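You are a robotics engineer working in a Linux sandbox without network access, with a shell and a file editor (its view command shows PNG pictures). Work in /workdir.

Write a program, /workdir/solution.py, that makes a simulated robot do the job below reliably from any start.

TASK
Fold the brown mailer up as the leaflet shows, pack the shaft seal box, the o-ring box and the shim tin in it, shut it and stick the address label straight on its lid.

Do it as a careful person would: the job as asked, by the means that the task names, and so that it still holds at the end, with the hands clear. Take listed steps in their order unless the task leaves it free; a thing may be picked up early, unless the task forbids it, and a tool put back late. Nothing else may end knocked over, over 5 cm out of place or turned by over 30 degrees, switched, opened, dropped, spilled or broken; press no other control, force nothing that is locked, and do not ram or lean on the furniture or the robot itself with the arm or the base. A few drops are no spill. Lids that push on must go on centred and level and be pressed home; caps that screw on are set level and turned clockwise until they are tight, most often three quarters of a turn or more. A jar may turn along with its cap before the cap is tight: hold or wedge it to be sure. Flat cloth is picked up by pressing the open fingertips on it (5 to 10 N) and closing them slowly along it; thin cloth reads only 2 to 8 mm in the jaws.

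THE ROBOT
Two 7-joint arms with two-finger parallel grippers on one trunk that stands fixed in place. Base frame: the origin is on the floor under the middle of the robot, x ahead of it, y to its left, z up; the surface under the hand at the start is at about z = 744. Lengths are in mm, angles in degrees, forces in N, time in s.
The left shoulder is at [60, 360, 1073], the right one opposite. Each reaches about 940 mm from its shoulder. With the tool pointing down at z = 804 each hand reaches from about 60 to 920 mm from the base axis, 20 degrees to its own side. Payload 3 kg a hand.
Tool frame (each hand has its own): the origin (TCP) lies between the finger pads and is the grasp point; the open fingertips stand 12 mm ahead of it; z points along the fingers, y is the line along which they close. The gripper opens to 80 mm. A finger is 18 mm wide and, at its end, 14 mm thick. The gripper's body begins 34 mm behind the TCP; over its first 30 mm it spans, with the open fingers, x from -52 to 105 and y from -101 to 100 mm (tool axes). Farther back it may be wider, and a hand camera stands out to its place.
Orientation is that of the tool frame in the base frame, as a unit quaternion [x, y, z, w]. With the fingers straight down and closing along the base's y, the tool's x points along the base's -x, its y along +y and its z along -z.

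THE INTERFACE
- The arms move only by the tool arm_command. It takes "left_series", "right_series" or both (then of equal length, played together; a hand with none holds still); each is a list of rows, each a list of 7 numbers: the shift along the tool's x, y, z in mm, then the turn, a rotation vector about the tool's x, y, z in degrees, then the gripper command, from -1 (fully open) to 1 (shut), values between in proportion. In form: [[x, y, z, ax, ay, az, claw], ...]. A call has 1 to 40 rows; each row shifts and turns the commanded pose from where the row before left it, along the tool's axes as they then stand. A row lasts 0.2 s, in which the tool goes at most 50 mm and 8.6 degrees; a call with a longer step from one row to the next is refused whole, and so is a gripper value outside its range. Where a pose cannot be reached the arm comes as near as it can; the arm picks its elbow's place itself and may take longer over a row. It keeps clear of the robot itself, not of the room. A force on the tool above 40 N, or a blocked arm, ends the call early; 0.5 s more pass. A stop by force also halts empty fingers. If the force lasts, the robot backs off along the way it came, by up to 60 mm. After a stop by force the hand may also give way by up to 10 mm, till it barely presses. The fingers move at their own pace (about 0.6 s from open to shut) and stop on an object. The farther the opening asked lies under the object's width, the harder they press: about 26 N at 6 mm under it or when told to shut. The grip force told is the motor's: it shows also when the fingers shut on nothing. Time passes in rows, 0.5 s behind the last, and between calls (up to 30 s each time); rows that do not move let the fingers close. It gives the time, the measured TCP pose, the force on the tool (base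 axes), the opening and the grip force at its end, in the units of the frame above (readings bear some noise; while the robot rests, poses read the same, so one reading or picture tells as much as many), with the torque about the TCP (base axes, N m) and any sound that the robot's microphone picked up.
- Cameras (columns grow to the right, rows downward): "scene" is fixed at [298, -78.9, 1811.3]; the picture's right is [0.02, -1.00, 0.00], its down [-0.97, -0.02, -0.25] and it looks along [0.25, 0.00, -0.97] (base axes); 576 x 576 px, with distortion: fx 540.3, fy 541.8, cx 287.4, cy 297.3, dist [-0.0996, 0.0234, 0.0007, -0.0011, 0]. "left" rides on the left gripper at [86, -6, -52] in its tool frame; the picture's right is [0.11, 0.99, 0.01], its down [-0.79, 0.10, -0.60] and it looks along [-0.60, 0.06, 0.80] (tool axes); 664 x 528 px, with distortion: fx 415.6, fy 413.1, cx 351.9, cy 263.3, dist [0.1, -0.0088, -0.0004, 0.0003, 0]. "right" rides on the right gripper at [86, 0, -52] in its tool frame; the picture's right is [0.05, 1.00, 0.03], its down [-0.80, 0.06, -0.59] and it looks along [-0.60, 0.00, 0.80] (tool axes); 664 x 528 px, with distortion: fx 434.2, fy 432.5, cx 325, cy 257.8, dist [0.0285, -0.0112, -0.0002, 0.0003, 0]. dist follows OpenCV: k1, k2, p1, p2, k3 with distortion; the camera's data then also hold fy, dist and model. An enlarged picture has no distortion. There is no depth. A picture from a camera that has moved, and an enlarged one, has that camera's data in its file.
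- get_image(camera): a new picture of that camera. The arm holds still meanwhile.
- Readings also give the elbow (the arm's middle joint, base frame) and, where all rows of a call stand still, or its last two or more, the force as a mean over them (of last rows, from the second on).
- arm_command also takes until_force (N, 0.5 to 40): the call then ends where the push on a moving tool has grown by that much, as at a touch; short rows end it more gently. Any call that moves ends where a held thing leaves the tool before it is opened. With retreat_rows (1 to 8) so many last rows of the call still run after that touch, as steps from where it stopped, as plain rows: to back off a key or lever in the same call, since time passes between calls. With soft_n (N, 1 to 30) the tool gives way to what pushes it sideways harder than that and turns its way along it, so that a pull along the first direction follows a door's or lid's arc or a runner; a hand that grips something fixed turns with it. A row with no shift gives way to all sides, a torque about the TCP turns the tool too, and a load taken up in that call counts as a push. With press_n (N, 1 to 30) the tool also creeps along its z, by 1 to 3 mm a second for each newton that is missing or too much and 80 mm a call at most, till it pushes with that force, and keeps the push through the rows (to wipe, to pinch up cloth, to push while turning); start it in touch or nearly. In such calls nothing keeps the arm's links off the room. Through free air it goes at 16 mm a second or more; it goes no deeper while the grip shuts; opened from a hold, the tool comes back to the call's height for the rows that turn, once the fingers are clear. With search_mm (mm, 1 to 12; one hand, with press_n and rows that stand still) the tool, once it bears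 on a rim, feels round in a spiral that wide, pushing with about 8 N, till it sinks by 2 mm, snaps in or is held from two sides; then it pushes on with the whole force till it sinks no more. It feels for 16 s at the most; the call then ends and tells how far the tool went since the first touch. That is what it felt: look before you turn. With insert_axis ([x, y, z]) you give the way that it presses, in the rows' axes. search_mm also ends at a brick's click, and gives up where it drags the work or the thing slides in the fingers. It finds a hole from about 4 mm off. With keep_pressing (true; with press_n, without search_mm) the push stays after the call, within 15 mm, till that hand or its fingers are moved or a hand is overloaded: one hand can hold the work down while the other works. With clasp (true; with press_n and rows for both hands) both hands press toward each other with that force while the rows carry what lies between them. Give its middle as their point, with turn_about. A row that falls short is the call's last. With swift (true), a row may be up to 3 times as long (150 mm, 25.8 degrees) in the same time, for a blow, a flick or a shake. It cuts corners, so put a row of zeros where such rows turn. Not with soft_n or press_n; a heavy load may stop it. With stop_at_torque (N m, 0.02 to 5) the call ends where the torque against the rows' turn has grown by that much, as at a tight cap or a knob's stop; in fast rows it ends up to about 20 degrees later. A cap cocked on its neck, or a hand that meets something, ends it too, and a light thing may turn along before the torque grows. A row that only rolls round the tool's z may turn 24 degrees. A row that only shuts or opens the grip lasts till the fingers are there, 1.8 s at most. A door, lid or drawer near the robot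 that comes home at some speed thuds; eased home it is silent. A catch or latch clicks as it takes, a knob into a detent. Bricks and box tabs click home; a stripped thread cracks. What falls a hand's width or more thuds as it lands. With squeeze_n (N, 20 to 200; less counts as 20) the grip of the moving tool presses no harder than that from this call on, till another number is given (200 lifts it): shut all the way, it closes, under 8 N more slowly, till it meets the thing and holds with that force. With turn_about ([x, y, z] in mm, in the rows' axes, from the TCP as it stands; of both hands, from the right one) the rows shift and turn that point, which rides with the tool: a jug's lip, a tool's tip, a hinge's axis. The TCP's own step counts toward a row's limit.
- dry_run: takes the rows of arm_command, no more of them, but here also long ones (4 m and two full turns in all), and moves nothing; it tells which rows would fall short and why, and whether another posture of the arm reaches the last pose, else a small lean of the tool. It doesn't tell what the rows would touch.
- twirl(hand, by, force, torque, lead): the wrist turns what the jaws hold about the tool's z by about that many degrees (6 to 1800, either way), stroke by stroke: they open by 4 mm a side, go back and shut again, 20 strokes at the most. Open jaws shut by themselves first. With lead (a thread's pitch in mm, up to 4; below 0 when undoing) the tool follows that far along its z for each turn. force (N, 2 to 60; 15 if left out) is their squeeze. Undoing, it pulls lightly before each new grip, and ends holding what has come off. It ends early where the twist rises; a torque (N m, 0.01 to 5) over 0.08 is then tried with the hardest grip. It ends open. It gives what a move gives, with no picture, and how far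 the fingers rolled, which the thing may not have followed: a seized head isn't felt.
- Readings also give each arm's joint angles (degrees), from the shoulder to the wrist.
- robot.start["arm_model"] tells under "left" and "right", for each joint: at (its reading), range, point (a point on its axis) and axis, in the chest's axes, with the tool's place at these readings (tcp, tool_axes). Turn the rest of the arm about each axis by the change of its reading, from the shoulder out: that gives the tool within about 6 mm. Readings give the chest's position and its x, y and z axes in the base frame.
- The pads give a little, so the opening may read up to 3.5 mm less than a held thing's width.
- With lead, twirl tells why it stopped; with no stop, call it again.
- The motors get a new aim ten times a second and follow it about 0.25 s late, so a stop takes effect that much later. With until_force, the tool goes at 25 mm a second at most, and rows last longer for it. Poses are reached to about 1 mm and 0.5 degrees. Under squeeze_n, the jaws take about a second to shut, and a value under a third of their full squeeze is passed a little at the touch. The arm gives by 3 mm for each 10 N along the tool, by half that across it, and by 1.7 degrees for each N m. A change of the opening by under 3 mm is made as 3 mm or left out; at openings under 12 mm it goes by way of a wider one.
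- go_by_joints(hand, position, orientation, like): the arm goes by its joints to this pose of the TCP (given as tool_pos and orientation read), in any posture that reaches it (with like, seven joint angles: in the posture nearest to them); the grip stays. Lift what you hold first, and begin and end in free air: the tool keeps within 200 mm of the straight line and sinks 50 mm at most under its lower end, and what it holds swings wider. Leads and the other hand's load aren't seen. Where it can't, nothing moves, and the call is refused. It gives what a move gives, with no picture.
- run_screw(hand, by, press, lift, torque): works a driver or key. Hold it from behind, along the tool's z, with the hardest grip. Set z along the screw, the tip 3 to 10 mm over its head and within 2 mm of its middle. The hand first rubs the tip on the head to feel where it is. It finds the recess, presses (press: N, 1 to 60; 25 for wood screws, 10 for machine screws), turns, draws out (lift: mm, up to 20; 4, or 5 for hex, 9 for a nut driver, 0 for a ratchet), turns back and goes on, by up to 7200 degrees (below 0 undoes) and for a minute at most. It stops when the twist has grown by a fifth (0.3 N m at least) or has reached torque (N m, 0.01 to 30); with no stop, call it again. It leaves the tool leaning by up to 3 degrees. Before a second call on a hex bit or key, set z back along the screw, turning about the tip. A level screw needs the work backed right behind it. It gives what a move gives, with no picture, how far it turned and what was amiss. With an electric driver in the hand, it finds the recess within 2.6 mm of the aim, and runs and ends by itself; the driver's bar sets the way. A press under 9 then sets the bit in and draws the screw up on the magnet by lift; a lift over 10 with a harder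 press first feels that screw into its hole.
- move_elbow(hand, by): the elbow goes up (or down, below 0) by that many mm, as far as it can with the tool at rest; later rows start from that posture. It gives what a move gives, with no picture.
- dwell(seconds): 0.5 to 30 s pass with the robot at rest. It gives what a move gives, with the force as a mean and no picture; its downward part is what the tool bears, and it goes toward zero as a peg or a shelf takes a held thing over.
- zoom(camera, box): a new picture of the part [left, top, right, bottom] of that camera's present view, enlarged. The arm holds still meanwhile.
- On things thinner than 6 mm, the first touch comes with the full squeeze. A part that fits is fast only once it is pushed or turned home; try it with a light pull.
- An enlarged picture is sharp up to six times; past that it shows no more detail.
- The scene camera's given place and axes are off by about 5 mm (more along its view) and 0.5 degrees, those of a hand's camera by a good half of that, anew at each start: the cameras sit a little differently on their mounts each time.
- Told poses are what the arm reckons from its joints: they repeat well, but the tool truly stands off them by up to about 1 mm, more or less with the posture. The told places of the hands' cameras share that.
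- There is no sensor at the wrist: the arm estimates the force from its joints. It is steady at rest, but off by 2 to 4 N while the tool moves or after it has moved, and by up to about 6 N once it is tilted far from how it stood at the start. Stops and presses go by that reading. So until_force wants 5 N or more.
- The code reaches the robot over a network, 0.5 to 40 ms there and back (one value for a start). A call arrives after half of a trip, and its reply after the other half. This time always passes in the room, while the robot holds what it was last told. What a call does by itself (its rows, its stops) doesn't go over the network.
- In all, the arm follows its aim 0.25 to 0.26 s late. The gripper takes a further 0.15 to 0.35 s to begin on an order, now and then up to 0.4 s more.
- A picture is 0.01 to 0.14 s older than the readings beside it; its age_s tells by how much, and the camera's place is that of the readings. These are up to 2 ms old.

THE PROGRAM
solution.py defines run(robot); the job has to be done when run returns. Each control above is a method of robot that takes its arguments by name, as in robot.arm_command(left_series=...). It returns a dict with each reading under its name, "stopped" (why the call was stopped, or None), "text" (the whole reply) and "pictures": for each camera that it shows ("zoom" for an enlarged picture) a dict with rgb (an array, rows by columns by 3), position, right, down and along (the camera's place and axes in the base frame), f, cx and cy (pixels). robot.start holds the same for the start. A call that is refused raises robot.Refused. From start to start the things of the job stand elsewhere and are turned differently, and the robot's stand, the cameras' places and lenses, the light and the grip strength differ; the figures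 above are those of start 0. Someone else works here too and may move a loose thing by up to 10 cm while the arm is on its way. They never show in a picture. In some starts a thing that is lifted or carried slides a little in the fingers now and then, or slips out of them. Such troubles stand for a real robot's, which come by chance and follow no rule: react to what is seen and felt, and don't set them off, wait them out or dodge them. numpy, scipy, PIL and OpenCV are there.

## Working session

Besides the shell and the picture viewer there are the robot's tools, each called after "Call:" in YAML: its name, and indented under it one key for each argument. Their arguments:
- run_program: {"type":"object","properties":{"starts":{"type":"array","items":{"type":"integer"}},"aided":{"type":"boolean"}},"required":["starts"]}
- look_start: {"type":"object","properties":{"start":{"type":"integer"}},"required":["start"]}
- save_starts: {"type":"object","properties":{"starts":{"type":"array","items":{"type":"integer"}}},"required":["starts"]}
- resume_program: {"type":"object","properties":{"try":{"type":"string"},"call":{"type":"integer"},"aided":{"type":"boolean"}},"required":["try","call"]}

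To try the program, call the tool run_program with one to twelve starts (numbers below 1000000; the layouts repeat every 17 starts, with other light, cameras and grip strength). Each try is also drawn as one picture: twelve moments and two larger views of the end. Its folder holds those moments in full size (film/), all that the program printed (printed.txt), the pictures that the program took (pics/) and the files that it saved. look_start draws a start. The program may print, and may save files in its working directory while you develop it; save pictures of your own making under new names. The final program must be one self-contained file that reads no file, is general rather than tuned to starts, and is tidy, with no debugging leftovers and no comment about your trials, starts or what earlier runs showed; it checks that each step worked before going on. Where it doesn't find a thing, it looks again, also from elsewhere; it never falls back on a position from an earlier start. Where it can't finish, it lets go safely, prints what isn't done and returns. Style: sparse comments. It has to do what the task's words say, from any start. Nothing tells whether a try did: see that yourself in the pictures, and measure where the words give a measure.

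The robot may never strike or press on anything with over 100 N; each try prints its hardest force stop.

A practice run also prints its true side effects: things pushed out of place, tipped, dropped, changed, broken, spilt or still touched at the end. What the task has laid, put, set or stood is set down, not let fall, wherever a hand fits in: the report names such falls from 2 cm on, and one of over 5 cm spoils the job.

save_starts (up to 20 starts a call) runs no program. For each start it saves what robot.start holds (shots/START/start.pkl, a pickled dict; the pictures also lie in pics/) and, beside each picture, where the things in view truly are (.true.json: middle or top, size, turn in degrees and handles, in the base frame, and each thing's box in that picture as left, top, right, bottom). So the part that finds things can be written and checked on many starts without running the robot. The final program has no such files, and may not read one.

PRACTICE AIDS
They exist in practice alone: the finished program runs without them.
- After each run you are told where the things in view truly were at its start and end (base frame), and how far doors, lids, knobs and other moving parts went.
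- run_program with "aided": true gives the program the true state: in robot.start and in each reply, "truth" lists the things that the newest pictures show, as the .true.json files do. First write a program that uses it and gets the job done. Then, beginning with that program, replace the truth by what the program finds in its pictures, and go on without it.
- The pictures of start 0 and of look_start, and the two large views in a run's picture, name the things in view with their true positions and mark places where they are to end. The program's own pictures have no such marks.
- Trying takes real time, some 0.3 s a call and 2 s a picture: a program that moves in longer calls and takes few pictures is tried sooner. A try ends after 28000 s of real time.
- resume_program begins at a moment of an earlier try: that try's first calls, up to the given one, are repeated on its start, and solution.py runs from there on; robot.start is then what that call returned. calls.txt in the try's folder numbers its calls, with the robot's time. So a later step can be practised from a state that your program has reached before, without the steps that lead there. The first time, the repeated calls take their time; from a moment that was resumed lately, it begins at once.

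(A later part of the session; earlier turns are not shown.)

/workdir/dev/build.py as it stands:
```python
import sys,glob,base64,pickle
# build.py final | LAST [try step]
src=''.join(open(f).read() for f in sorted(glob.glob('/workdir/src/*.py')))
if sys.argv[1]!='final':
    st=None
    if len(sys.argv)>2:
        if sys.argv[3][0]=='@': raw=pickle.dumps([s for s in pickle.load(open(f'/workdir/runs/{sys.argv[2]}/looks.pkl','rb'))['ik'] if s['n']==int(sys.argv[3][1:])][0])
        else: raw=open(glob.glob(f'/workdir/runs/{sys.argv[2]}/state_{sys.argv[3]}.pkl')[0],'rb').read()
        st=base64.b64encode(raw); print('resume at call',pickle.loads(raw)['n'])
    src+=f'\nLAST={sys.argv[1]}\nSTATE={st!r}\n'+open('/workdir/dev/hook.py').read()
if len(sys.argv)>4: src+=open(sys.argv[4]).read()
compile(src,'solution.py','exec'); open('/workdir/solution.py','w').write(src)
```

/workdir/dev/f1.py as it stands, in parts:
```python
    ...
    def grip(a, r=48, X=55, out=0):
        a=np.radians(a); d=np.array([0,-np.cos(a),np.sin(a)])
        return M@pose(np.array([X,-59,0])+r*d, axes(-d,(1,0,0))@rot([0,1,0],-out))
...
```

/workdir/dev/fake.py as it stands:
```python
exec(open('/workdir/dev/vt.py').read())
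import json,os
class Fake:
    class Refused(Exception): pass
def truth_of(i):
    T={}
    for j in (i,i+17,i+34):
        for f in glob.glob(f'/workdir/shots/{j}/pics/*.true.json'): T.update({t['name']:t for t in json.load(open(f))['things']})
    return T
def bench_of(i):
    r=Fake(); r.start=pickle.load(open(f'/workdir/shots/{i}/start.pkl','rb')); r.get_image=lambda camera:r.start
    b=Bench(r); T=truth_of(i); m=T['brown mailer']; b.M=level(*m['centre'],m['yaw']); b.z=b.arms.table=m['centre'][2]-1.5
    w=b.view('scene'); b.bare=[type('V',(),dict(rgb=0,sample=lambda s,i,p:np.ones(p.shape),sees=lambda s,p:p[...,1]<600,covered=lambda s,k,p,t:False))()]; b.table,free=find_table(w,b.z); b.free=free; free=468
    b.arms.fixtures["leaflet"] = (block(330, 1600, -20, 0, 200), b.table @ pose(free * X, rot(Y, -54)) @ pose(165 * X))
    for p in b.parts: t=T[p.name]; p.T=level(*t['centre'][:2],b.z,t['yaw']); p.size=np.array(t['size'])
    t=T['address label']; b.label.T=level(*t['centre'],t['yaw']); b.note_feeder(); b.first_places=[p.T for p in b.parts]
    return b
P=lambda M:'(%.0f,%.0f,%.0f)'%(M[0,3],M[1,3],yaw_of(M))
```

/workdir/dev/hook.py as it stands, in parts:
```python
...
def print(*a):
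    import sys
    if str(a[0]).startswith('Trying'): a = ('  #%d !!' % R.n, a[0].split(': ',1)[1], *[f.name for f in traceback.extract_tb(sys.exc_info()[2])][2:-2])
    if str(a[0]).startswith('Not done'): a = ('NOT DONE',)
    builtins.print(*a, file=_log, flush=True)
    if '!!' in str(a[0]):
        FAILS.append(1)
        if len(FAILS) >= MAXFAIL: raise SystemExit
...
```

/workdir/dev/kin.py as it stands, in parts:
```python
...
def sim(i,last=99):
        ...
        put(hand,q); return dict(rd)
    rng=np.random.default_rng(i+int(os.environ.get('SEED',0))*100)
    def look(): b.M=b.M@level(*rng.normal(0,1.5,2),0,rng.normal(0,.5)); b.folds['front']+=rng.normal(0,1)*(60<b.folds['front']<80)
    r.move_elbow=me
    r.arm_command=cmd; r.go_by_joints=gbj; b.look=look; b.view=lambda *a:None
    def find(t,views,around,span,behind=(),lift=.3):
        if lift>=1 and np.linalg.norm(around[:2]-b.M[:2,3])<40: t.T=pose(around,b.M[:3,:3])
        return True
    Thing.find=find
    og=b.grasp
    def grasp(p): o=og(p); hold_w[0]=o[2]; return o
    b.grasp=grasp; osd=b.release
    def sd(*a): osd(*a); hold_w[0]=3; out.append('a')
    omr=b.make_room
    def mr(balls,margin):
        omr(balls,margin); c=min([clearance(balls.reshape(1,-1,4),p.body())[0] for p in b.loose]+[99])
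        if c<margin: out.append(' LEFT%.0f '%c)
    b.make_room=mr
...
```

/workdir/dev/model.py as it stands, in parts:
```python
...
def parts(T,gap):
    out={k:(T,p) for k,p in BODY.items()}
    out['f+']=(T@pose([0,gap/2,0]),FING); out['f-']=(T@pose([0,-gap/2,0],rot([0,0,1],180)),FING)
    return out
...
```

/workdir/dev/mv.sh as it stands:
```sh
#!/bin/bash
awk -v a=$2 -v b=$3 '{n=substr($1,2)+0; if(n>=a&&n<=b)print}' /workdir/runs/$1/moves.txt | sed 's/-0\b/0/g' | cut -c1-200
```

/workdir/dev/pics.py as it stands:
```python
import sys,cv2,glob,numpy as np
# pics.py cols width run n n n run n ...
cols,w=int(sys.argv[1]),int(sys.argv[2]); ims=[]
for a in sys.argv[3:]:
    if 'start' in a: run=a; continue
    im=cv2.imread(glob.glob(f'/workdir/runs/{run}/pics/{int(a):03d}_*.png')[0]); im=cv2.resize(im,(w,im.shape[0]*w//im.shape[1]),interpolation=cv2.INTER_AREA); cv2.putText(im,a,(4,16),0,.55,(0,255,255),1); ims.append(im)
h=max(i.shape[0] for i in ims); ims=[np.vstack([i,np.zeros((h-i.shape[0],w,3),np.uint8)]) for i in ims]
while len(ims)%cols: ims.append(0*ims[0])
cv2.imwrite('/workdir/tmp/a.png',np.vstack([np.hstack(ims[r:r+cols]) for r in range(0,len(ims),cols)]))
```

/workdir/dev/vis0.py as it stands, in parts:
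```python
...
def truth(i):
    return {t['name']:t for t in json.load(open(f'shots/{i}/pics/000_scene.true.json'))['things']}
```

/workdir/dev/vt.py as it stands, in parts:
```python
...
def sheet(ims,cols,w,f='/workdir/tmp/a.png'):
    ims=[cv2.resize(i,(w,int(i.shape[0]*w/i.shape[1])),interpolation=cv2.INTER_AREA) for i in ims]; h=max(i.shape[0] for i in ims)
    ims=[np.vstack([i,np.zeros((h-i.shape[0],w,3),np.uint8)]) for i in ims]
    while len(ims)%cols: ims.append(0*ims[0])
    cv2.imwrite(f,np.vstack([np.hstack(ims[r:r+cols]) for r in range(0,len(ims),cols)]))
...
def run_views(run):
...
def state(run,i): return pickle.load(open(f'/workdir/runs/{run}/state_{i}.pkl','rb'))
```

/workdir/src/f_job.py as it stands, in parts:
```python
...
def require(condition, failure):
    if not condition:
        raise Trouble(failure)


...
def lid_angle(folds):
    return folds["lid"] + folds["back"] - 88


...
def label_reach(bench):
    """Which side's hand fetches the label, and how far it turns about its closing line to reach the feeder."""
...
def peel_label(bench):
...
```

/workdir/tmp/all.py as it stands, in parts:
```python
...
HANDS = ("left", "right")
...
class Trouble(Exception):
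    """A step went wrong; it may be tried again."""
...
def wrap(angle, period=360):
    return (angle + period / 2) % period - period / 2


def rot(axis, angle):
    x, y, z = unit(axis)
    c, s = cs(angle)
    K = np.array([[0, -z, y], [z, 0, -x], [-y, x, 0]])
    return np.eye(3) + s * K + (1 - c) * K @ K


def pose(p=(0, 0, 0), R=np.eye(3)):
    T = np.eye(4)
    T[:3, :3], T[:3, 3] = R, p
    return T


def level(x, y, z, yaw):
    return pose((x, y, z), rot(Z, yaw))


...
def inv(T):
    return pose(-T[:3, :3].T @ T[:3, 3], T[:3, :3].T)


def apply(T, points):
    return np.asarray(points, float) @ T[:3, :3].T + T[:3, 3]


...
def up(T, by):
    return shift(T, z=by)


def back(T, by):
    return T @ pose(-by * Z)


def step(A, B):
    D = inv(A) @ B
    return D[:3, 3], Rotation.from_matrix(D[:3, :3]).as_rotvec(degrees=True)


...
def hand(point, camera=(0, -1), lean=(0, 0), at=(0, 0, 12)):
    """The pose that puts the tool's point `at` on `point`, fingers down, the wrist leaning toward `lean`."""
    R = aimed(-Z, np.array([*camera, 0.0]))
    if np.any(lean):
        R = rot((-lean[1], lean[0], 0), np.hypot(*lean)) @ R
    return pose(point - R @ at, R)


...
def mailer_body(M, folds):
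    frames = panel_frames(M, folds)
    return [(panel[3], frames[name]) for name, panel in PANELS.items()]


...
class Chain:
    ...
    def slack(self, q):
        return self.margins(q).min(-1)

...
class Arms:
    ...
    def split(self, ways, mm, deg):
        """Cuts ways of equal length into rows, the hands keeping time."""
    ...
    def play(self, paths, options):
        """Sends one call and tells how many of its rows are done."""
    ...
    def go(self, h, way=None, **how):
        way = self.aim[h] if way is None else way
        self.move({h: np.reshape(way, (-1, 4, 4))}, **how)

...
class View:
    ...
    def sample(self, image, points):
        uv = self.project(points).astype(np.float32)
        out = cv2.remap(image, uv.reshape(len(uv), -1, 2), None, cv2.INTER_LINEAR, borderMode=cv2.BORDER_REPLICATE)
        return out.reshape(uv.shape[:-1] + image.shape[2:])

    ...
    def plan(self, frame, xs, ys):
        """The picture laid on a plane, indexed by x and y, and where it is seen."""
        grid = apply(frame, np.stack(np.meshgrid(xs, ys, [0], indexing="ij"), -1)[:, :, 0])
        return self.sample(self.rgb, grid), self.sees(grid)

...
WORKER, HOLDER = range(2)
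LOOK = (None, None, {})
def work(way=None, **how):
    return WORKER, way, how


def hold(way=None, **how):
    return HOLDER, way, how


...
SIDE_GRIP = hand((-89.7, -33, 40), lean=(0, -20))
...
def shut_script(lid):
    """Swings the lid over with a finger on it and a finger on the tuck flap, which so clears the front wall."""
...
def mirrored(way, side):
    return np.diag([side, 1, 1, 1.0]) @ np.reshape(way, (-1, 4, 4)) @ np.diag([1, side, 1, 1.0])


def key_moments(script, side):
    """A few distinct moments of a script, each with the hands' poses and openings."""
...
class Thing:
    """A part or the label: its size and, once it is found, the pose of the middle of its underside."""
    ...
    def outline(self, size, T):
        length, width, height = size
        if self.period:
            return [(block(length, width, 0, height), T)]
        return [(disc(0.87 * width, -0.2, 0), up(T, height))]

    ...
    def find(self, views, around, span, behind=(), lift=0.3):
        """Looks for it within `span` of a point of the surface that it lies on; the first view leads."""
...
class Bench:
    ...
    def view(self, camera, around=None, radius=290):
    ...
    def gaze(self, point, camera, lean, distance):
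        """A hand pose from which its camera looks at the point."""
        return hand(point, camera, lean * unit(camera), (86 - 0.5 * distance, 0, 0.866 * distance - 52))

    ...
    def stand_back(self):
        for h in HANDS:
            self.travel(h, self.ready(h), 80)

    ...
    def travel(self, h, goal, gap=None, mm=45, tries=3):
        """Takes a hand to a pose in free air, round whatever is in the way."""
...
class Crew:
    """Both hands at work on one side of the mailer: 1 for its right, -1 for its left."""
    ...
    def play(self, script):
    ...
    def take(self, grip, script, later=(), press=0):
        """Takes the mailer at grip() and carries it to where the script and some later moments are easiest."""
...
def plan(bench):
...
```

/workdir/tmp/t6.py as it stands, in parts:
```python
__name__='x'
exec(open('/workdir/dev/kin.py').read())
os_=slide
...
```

```bash
cd /workdir && export OMP_NUM_THREADS=1 && dev/ed <<'EOF'
@@@
            for poses[names[role]] in [way[-1], *way]:
===
            for poses[names[role]] in [way[0], way[-1], *way]:
EOF
V=1 python3 dev/kin.py "[8,3,1]" 3 | cut -c1-300; dev/mv.sh 079_start14 498 542 | cut -c1-150; python3 - <<'EOF'
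import glob
print(sorted(f.split('/')[-1] for f in glob.glob('/workdir/runs/079_start14/pics/*.png'))[-12:])
EOF
```

```text
8 t301 e19 J.1 c4(410,124,-93) c54(413,98,-73)aa.2 c42(470,130,-90) c27(440,220,-90) c53(440,220,-90).3 c33(500,220,-75) r-0 feeder13l(-63,-61,63)r(214,-11,63) 
3 t346 e46 JJ.1 c5(360,19,-106) c32(357,-7,-86)aa r0 feeder17l(-165,84,23)r(165,-84,23) .2 c97(410,70,-90) c32(440,250,-90) c46(410,70,-75).3 c10(440,70,-60)
    sl lT(-77,-86,207) z(3,3) q(-86,68,110,172,-90,55,18) M(414,74,-76)
1 t320 e26 J.1 c7(407,218,-105) c18(387,-7,-85)aaa.2 c38(440,130,-90) c11(440,250,-90) c24(440,70,-75).3 c6(500,100,-75)
#499  L(-256,-93,310) f(0,-2,0) g80 j40 r(287,61,311) f(0,-2,0) g80 j35 M(-1,0,0)/0 t0 
#500  l(-256,-93,310) f(0,-2,0) g80 j40 R(289,62,311) f(0,-2,1) g80 j34 M(-1,0,0)/0 t0 
#501  l(-256,-94,310) f(-1,-2,0) g80 j40 R(306,146,209) f(-1,0,1) g80 j44 M(-1,0,0)/0 t0 
#503  l(-256,-93,310) f(-1,-2,0) g80 j40 R(298,117,209) f(-1,-3,0) g80 j43 M(-1,0,0)/0 t0 
#505  l(-256,-93,310) f(0,-1,0) g80 j40 R(278,71,121) f(-2,-2,-1) g46 j25 M(-1,0,0)/0 t0 
#506  l(-256,-93,310) f(0,-1,0) g80 j40 R(277,111,79) f(-2,-1,-1) g46 j24 M(-1,0,0)/0 t0 
#507  l(-256,-93,310) f(0,-2,0) g80 j40 R(277,111,80) f(-2,-3,-2) g12 j24 M(-1,0,0)/0 t0 
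#508  l(-256,-93,310) f(0,-2,0) g80 j40 R(278,116,86) f(-2,-1,-2) g12 j25 M(-1,0,0)/0 t0 
#509  l(-256,-93,310) f(0,-2,0) g80 j40 R(278,116,86) f(-1,-2,-2) g0 j25 M(-1,0,0)/0 t0 
#510  l(-256,-93,310) f(1,-1,0) g80 j40 R(278,136,137) f(-3,-1,-1) g0 j32 M(-1,0,0)/0 t0 
#511  l(-256,-92,310) f(1,-2,0) g80 j40 R(279,139,183) f(-2,0,-3) g0 j24 M(-1,0,0)/0 t0 
#512  l(-256,-93,310) f(-1,-1,0) g80 j40 R(20,-13,176) f(-1,-2,-1) g0 j38 M(-1,0,0)/0 t0 
#513  L(-52,78,184) f(-2,2,2) g0 j19 r(19,-13,176) f(-1,-1,-2) g0 j38 M(-1,0,0)/0 t0 
#517  l(-53,79,184) f(-3,1,2) g0 j19 R(19,-13,122) f(-2,-2,-2) g0 j43 M(-1,1,0)/0 t0 
#518  l(-53,79,184) f(-3,0,2) g0 j19 R(19,-28,80) f(-3,-1,0) g0 j47 M(-1,1,0)/0 t0 
#519  L(20,18,79) f(-2,1,2) g0 j16 r(19,-28,80) f(-3,-1,0) g0 j47 M(-1,1,0)/0 t0 
#520  L(20,19,69) f(-4,-2,17) g0 j15 r(19,-28,80) f(-3,0,0) g0 j47 M(-1,1,0)/0 t0 
#521  l(20,19,69) f(-4,-1,17) g0 j15 R(19,-25,84) f(-1,-1,-2) g12 j47 M(-1,1,0)/0 t0 
#522  l(20,19,69) f(-4,-1,17) g0 j15 R(19,-55,84) f(-2,0,-2) g12 j46 M(-1,1,0)/0 t0 
#523  l(20,19,69) f(-3,-2,18) g0 j15 R(169,-101,170) f(-3,0,-1) g12 j22 M(-1,1,0)/0 t0 
#524  L(25,4,73) f(-1,1,0) g0 j29 r(169,-101,170) f(-2,-1,-1) g12 j22 M(-1,1,0)/0 t0 
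#525  L(26,4,65) f(-4,-3,13) g0 j29 r(169,-101,170) f(-2,-1,-1) g12 j22 M(0,1,0)/0 t0 
#526  L(26,-11,74) f(-1,0,0) g0 j30 r(169,-100,170) f(-2,-2,-1) g12 j22 M(0,1,0)/0 t0 
#527  L(26,-12,64) f(-3,-4,13) g0 j30 r(169,-101,170) f(-2,-2,-1) g12 j22 M(0,1,0)/0 t0 
#528  L(25,-26,74) f(0,-1,0) g0 j31 r(169,-100,170) f(-2,-2,-1) g12 j22 M(0,1,0)/0 t0 
#529  L(26,-26,64) f(-4,-3,12) g0 j30 r(169,-101,170) f(-2,-2,-1) g12 j22 M(0,1,0)/0 t0 
#530  L(25,-40,73) f(-2,0,1) g0 j32 r(169,-100,170) f(-2,-2,0) g12 j22 M(0,1,0)/0 t0 
#531  L(25,-40,63) f(-4,-3,10) g0 j31 r(169,-101,170) f(-2,-2,0) g12 j22 M(0,1,0)/0 t0 
#532  L(26,-40,134) f(-3,0,0) g0 j35 r(169,-100,170) f(-1,0,0) g12 j22 M(0,1,0)/0 t0 
#533  L(-257,-94,311) f(0,-1,1) g80 j40 r(169,-101,170) f(-2,-1,-1) g12 j22 M(0,1,0)/0 t0 
#534  l(-257,-93,311) f(0,-1,1) g80 j40 R(289,63,311) f(2,-1,-1) g80 j25 M(0,1,0)/0 t0 
#538  l(-258,-95,310) f(-3,-1,0) g80 j40 R(13,-2,213) f(0,-1,0) g80 j46 M(-1,-1,0)/0 t0 
#541  L(-257,-92,311) f(0,-1,-1) g80 j40 r(15,-2,212) f(-2,-1,-1) g80 j46 M(-1,-1,0)/0 t0 
#542  l(-258,-92,311) f(-2,-1,0) g80 j40 R(289,61,311) f(-1,-2,0) g80 j26 M(-1,-1,0)/0 t0 
['549_left.png', '550_right.png', '554_right.png', '556_right.png', '567_zoom.png', '568_left.png', '569_right.png', '589_zoom.png', '590_left.png', '591_right.png', '593_right.png', '594_left.png']
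```

```bash
cd /workdir && export OMP_NUM_THREADS=1 && dev/ed <<'EOF'
@@@
for y in range(-110, 280, 30)
===
for y in range(-110, 340, 30)
@@@
            cost += (18 - chain.slack(q)).clip(0) + (45 - q[:, 3]).clip(0) + miss + (25 - room).clip(0)
===
            cost += (18 - chain.slack(q)).clip(0) + (45 - q[:, 3]).clip(0) + miss + (25 - room).clip(0)
            cost += (np.abs(q - chain.EASY).max(1) - 130).clip(0)
EOF
python3 dev/pics.py 3 480 079_start14 554 567 568 569 593 594
```

```text
(no output)
```

View /workdir/tmp/a.png

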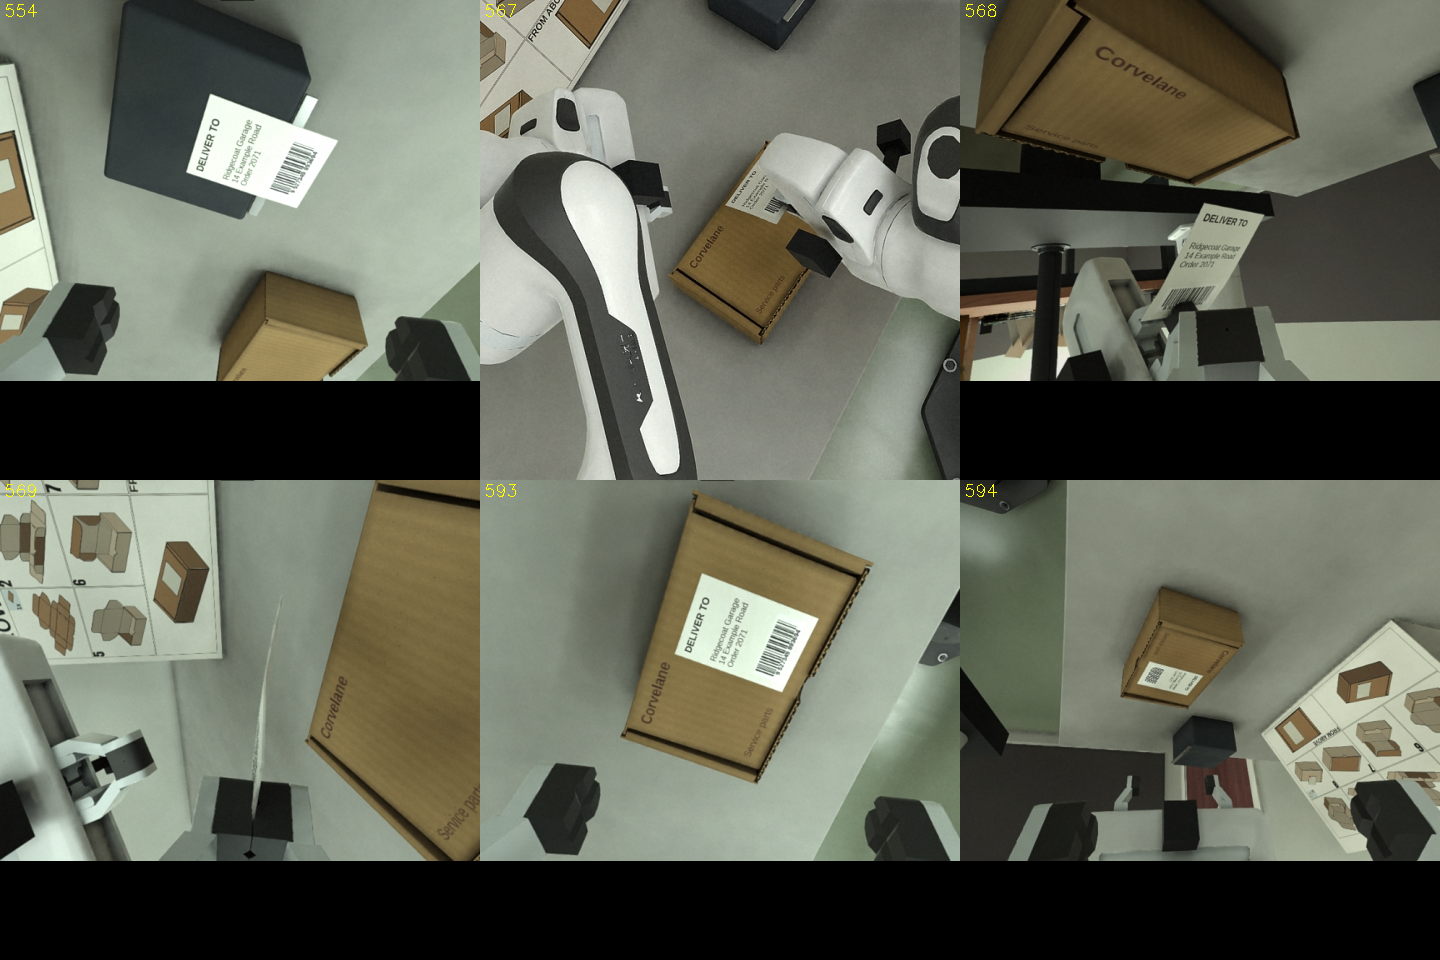

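```bash
cd /workdir && export OMP_NUM_THREADS=1 && cat > tmp/m.py <<'EOF'
exec(open('/workdir/dev/fake.py').read())
ims=[]
for run in ('079_start14','079_start7'):
  V,d=run_views(run)
  for st,col in ((9,greenness),(10,purpleness),(11,tinness)):
    S=state(run,st); n=412 if (run,st)==('079_start14',10) else S['n']
    v=V[n]; M=S['M']
    xs,ys=np.arange(-100,100,.7),np.arange(70,-70,-.7)
    rgb,seen=v.plan(up(M,19),xs,ys); rgb=rgb.transpose(1,0,2)
    g=apply(up(M,19), np.stack(np.meshgrid(xs, ys, [0], indexing="ij"), -1)[:, :, 0])
    c=v.sample(col(v.rgb),g).T
    ims.append(np.vstack([np.clip(rgb*170,0,255)[...,::-1],np.dstack([np.clip(c,0,1)*255]*3)]).astype(np.uint8))
sheet(ims,6,250)
EOF
python3 tmp/m.py
```

```text
(no output)
```

View /workdir/tmp/a.png

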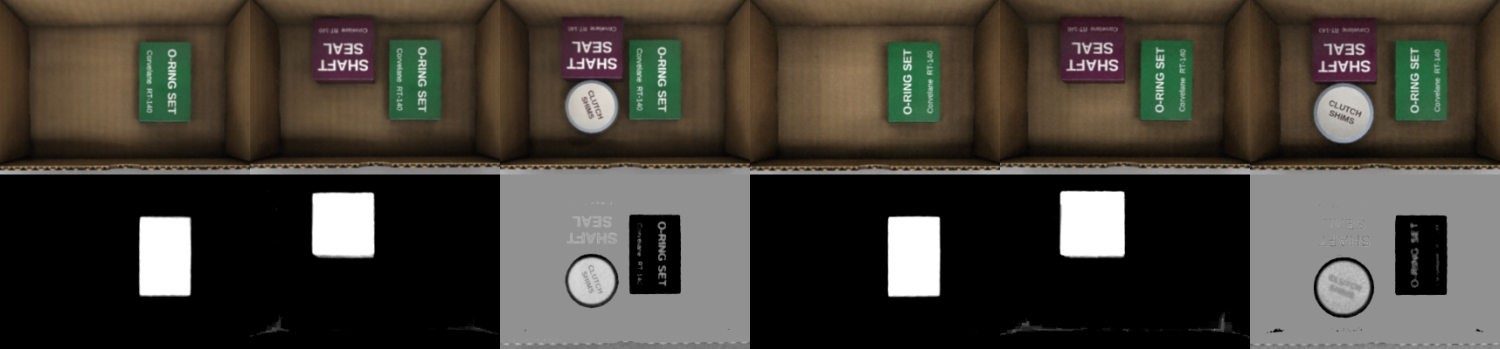

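```bash
cd /workdir && export OMP_NUM_THREADS=1 && cat > tmp/m.py <<'EOF'
exec(open('/workdir/dev/fake.py').read())
_fit=fit;_s=search
def fit(*a,**k):
    r=_fit(*a,**k); print('   fit',r[0],round(r[1],2),r[2]); return r
def search(*a,**k):
    r=_s(*a,**k); print('   search',[(round(s,2),x) for s,x in r][:2]); return r
for run in ('079_start14','079_start7'):
  V,d=run_views(run); b=bench_of(14)
  for st in (10,11):
    S=state(run,st); n=412 if (run,st)==('079_start14',10) else S['n']
    v=V[n]; M=S['M']; p=b.parts[st-9]; p.size=state(run,st-1)['things'][st-9][1]
    print(p.name,p.size,p.find([v],apply(M,1.5*Z),(130,130),mailer_body(M,S['folds']),3),v.truth[p.name]['centre'],v.truth[p.name]['size'])
EOF
python3 tmp/m.py
```

```text
   search [(0.97, array([651. ,  95.4, 766. ,   0. ])), (0.19, array([681. ,  93.4, 766. ,   0. ]))]
   fit [652.7  95.2 747.2  -0.5  48.7  49.1  18. ] 1.0 44
shaft seal box [48.6 49.3 18. ] True [651.0, 96.0, 757.0] [49.0, 49.0, 19.0]
   search [(0.42, array([607.6,  97.2, 764.9,   0. ])), (0.23, array([645.6,  83.2, 764.9,   0. ]))]
   fit [607.1  96.5 747.3   0.   47.   43.6  17. ] 1.0 36
shim tin [47.  43.7 16.9] True [606.0, 97.0, 756.0] [45.0, 45.0, 17.0]
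   search [(0.98, array([534. , 214.2, 760.3,   0. ])), (0.21, array([504. , 212.2, 760.3,  10. ]))]
   fit [534.9 214.6 742.4  -0.2  50.9  51.   18. ] 1.0 57
shaft seal box [49.5 51.5 18. ] True [534.0, 215.0, 751.0] [52.0, 52.0, 17.0]
   search [(0.39, array([483.6, 214.1, 759.4,   0. ])), (0.22, array([521.6, 188.1, 759.4,   0. ]))]
   fit [483.6 213.7 742.8  -0.   47.   49.   17. ] 1.0 36
shim tin [47.  49.3 17. ] True [483.0, 215.0, 752.0] [50.0, 50.0, 17.0]
```

```bash
cd /workdir && export OMP_NUM_THREADS=1 && cat >> tmp/m.py <<'EOF'
V,d=run_views('079_start14'); L=[l for l in d['looks'] if l['n']==403][0]; M,f=L['result']; p=b.parts[1]; p.size=np.array([49,49,18.]); print('--')
print(p.find([V[412]],apply(M,1.5*Z),(130,130),mailer_body(M,f),3), {k:round(v) for k,v in f.items()})
print(p.find([V[412]],apply(M,1.5*Z),(130,130),(),1))
EOF
python3 tmp/m.py | sed -n '/^--/,$p'
```

```text
--
   search [(0.98, array([652.9,  94.7, 766. ,   0. ])), (0.2, array([622.9,  92.7, 766. ,  10. ]))]
   fit [653.9  94.  748.   -0.9  50.9  51.   18. ] 0.96 23
   fit [622.7  93.6 747.9   3.9  51.   50.5  18. ] 0.28 46
   fit [742.9 -51.3 748.   50.   51.   51.   18. ] 0.0 14
   fit [649.7  69.8 748.2  85.6  51.3  51.6  18. ] 0.2 59
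   fit [672.9  93.8 747.7  -0.7  51.6  51.1  18. ] 0.75 16
False {'front': 91, 'back': 91, 'lid': -74, 'tuck': 79, ('front ear', 1): 90, ('back ear', 1): 90, ('wing', 1): 91, ('side', 1): 89, ('rim', 1): 91, ('liner', 1): 90, ('front ear', -1): 90, ('back ear', -1): 90, ('wing', -1): 91, ('side', -1): 91, ('rim', -1): 90, ('liner', -1): 90}
   search [(0.98, array([652.9,  94.7, 766. ,   0. ])), (0.2, array([622.9,  92.7, 766. ,  10. ]))]
   fit [652.5  95.1 747.9  -0.6  48.6  48.9  17.9] 1.0 76
True
```

```bash
cd /workdir && grep -h "STOP" runs/*/log.txt | sed 's/[0-9]\+/N/g' | sort | uniq -c | sort -rn | head -20; grep -h "heard" runs/*/log.txt | sed 's/[0-9]\+/N/g' | sort | uniq -c | sort -rn | head
```

```text
     26 STOP stopped in row N (right hand): the force on the tool passed its limit at N N (the readings are from after the stop); the commanded pose is now the measured one
     21   #N STOP row N (right hand): N N 
     10 STOP stopped in row N (left hand): the force on the tool passed its limit at N N (the readings are from after the stop); the commanded pose is now the measured one
      7 STOP stopped in row N (right hand): the force on the tool passed its limit at N N (the readings are from after the stop) (hand on the other arm); the commanded pose is now the measured one
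      7   #N STOP row N (left hand): N N 
      6 STOP stopped in row N (left hand): the arm was blocked (arm near the other arm); the commanded pose is now the measured one
      3 STOP stopped in row N (left hand): the force on the tool passed its limit at N N (the readings are from after the stop) (hand on the other arm); the commanded pose is now the measured one
      3 STOP stopped in row N (left hand): the arm was blocked (forearm on the other arm); the commanded pose is now the measured one
      3   #N STOP stopped in row N (right hand): the force on the tool passed its limit at N N (the readings are from after the stop); the commanded pose is now the me
      1 STOP stopped in row N (right hand): the held thing left the tool; the commanded pose is now the measured one
      1 STOP stopped in row N (right hand): the arm was blocked (forearm on the other arm); the commanded pose is now the measured one
      1   #N STOP stopped in row N (left hand): the held thing left the tool; the commanded pose is now the measured one
      1   #N STOP row N (right hand): the held thing left the tool
      1   #N STOP row N (right hand): the arm was blocked (hand on something outside)
      1 press tN M[N N N] y-N tN | l[-N.N -N.N N.N] f[N N N] gN r[N.N -N.N N.N] f[-N -N N] gN | F=N B=N Lo=N Ro=N Rt=N Ri=N eRF=N eRB=N wR=N ['heard: click click']
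      1 loose tN M[N -N N] y-N tN | l[-N.N -N.N N.N] f[-N -N N] gN r[N.N -N.N N.N] f[-N -N N] gN | F=N B=N Lo=N Lt=N Li=N Ro=N Rt=N Ri=N eLF=N eLB=N ['heard: click click']
      1 SOUND heard: click, click ['stopped', 'text', 'time', 'chest position', 'chest axes', 'heard', 'truth', 'pictures']
```

```bash
cd /workdir && export OMP_NUM_THREADS=1 && dev/ed <<'EOF'
@@@
class Stuck(Exception):
===
class Slipped(Trouble):
    """A part left the jaws on its way."""


class Stuck(Exception):
@@@
            raise Trouble(f"the {part.name} slipped out")
===
            raise Slipped(f"the {part.name} slipped out")
@@@
def pack(bench, part):
    rings, seal, tin
===
def put_in(bench, part):
    rings, seal, tin
@@@
    bench.arms.go("left", bench.gaze(bench.M[:3, 3], -bench.M[:2, 1], -22, 260), gap=80)
...
    bench.loose.remove(part)
===


def pack(bench, part):
    with suppress(Slipped):
        put_in(bench, part)
    bench.travel("left", bench.gaze(bench.M[:3, 3], -bench.M[:2, 1], -22, 260), 80)
    found = part.find([bench.view("left")], apply(bench.M, 1.5 * Z), (130, 130), lift=1)
    bench.look()
    require(found and (np.abs(apply(inv(bench.M), part.T[:3, 3])[:2]) < (70, 45)).all(),
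            f"the {part.name} is not in the mailer")
    bench.loose.remove(part)
@@@
    side, swivel = label_reach(bench)
    crew.take(lambda: SIDE_GRIP, shut_script(lid_angle(folds)), key_moments(label_script(swivel), side), press=4)
===
    bench.label.grip = side, swivel = label_reach(bench)
    labelling = key_moments(label_script(LABEL_X * side, swivel), side)
    crew.take(lambda: SIDE_GRIP, shut_script(lid_angle(folds)), labelling, press=4)
@@@
    label.grip = side, swivel = label_reach(bench)
    h = HANDS
===
    if np.linalg.norm(step(before, label.T)[0]) > 30:
        label.grip = label_reach(bench)
    side, swivel = label.grip
    h = HANDS
@@@
def stick_label(bench):
...
def let_go(
===
def label_skew(bench, crew, swivel):
    """Shows the label to the other hand's camera and tells how far it sits aside and turned in the jaws."""
    shown = up(label_lay(LABEL_X * crew.side, swivel, 71), 30)
    root = pose(apply(bench.M @ mirrored(shown, crew.side)[0], 12 * Z), bench.M[:3, :3])

    def build(x):
        return bench.label.outline(bench.label.size, root @ pose(R=rot(X, x[4])) @ level(*x[:4]) @ pose(28.5 * Y))

    for camera, lean in (((-0.6, 1), -5), ((-1, 0.4), 5), ((-0.3, 1), 10)):
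        crew.play([work(shown, gap=0, far=True),
                   hold(bench.gaze((LABEL_X * crew.side, 8, 125), camera, lean, 320), gap=80, far=True)])
        x, share, count = fit([bench.view(crew.hands[HOLDER])], whiteness, build, (0, 0, 0, 0, -45), (8, 8, 1, 12, 3),
                              (16, 8, 4, 2))
        if share > 0.5 and count > 20:
            return x[0], x[3]
    bench.carried = None
    raise Trouble("the label is not in the jaws")


def stick_label(bench):
    label = bench.label
    if bench.carried is not label:
        peel_label(bench)
    side, swivel = label.grip
    crew = Crew(bench, side)
    aside, turned = label_skew(bench, crew, swivel)
    crew.play(label_script(side * (LABEL_X - aside), swivel - side * turned))
    bench.carried = None


def check_label(bench):
    bench.stand_back()
    bench.look()
    top = apply(bench.M, (LABEL_X, 0, 64.5))
    bench.travel("right", bench.gaze(top, (0, -1), -15, 240), 80)
    require(bench.label.find([bench.view(h) for h in HANDS[::-1]], top, (120, 120), lift=1),
            "the label is not seen on the lid")
    offset, turn = step(bench.M, bench.label.T)
    require((np.abs(offset[:2]) < (50, 14)).all() and abs(wrap(turn[2], 180)) < 5, "the label is askew")


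def let_go(
@@@
            ("stick the label on", stick_label)]
===
            ("stick the label on", stick_label),
            ("see that the label is straight", check_label)]
@@@
def label_script(swivel):
...
              hold([back(pin, 150), up(pin, 12)], mm=25)
===
def label_lay(x, swivel, free):
    """The hand's pose while so much of the label is still in the air."""
    return label_hand(x, -33 + 0.29 * free, 64.5 + 0.71 * free, swivel)


def label_script(x, swivel):
    """Lands the label's far end on the lid, pins it there, lets go and presses it down along its length."""
    high, landed, low = (label_lay(x, swivel, free) for free in (71, 68, 21))
    pin = hand((x - 4, 24, 63.5), (-1, 1), (-30, 25), (9, 0, 12))
    loose = low @ pose(-5 * Y)
    script = [work(up(high, 30), gap=0, far=True), hold(back(pin, 150), gap=0, far=True), LOOK,
              work([up(high, 30), up(high, 6)], mm=20), work([landed, low], mm=4, rest=1),
              hold([back(pin, 150), up(pin, 12)], mm=25)
@@@
        dab = hand((20, y, 63.5)
===
        dab = hand((x, y, 63.5)
@@@
def label_hand(x, y, z, swivel=0):
===
LABEL_X = 20


def label_hand(x, y, z, swivel):
@@@
def tinness(rgb):
===
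def whiteness(rgb):
    return np.clip(rgb.min(-1), 0, 1.6)


def tinness(rgb):
@@@
    S['things'] = [(t.T, t.size) for t in b.parts+[b.label]]; 
===
    S['lgrip'] = b.label.grip; S['things'] = [(t.T, t.size) for t in b.parts+[b.label]]; 
@@@
        B.bare = [B.view('scene')]
===
        B.bare = [B.view('scene')]; B.label.grip = S.get('lgrip') or label_reach(B)
@@@
IK = []; STEP = [0]
===
_fit = fit
def fit(views, colour, *a, **k):
    r = _fit(views, colour, *a, **k)
    if colour is whiteness: print('  #%d in hand' % R.n, r[0], '%.2f %d' % r[1:], B.label.grip[0], int(B.label.grip[1]))
    return r
_check_label = check_label
def check_label(b):
    try: _check_label(b)
    finally:
        m, l = R.truth.get('brown mailer'), R.truth.get('address label')
        print('  label', np.concatenate(step(b.M, b.label.T))[[0,1,5]], l and np.concatenate(step(level(*m['centre'], m['yaw']), level(*l['centre'], l['yaw'])))[[0,1,5]])
IK = []; STEP = [0]
EOF
python3 - <<'EOF'
s=open('/workdir/dev/kin.py').read()
s=s.replace("    Thing.find=find\n","    Thing.find=find; globals()['fit']=lambda *a,**k:(np.zeros(5),1,99)\n")
open('/workdir/dev/kin.py','w').write(s)
EOF
sed -n '/^def put_in/,/^def pack/p' src/f_job.py | tail -6; python3 dev/kin.py "[2,7,14]"; python3 dev/build.py 13 079_start14 12
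```

```text
    bench.bring(bench.M @ np.array([hand((x, y - play, 21.5)), hand((x, y, 21.5))]), mm=5, rest=1)
    bench.release()
    bench.arms.go("left", bench.M @ np.array([hand((x, y, 80)), hand((x, 0, 130))]), mm=25)


def pack(bench, part):
2 t689 e40 J.1.2 c35(500,100,-90)a.3a.4a.5.6.7.8a.9a.10a.11.12.13
7 t703 e37 JJ.1aa.2 c65(470,160,-90).3.4a LEFT13 .5.6.7.8a.9a.10a.11.12.13
14 t666 e34 JJ.1a.2.3.4a.5.6.7.8a.9a.10a.11.12.13
resume at call 498
```

```bash
cd /workdir && python3 dev/build.py 13 && python3 -m pyflakes solution.py 2>&1 | head
```

```text
python3.13: No module named pyflakes
```

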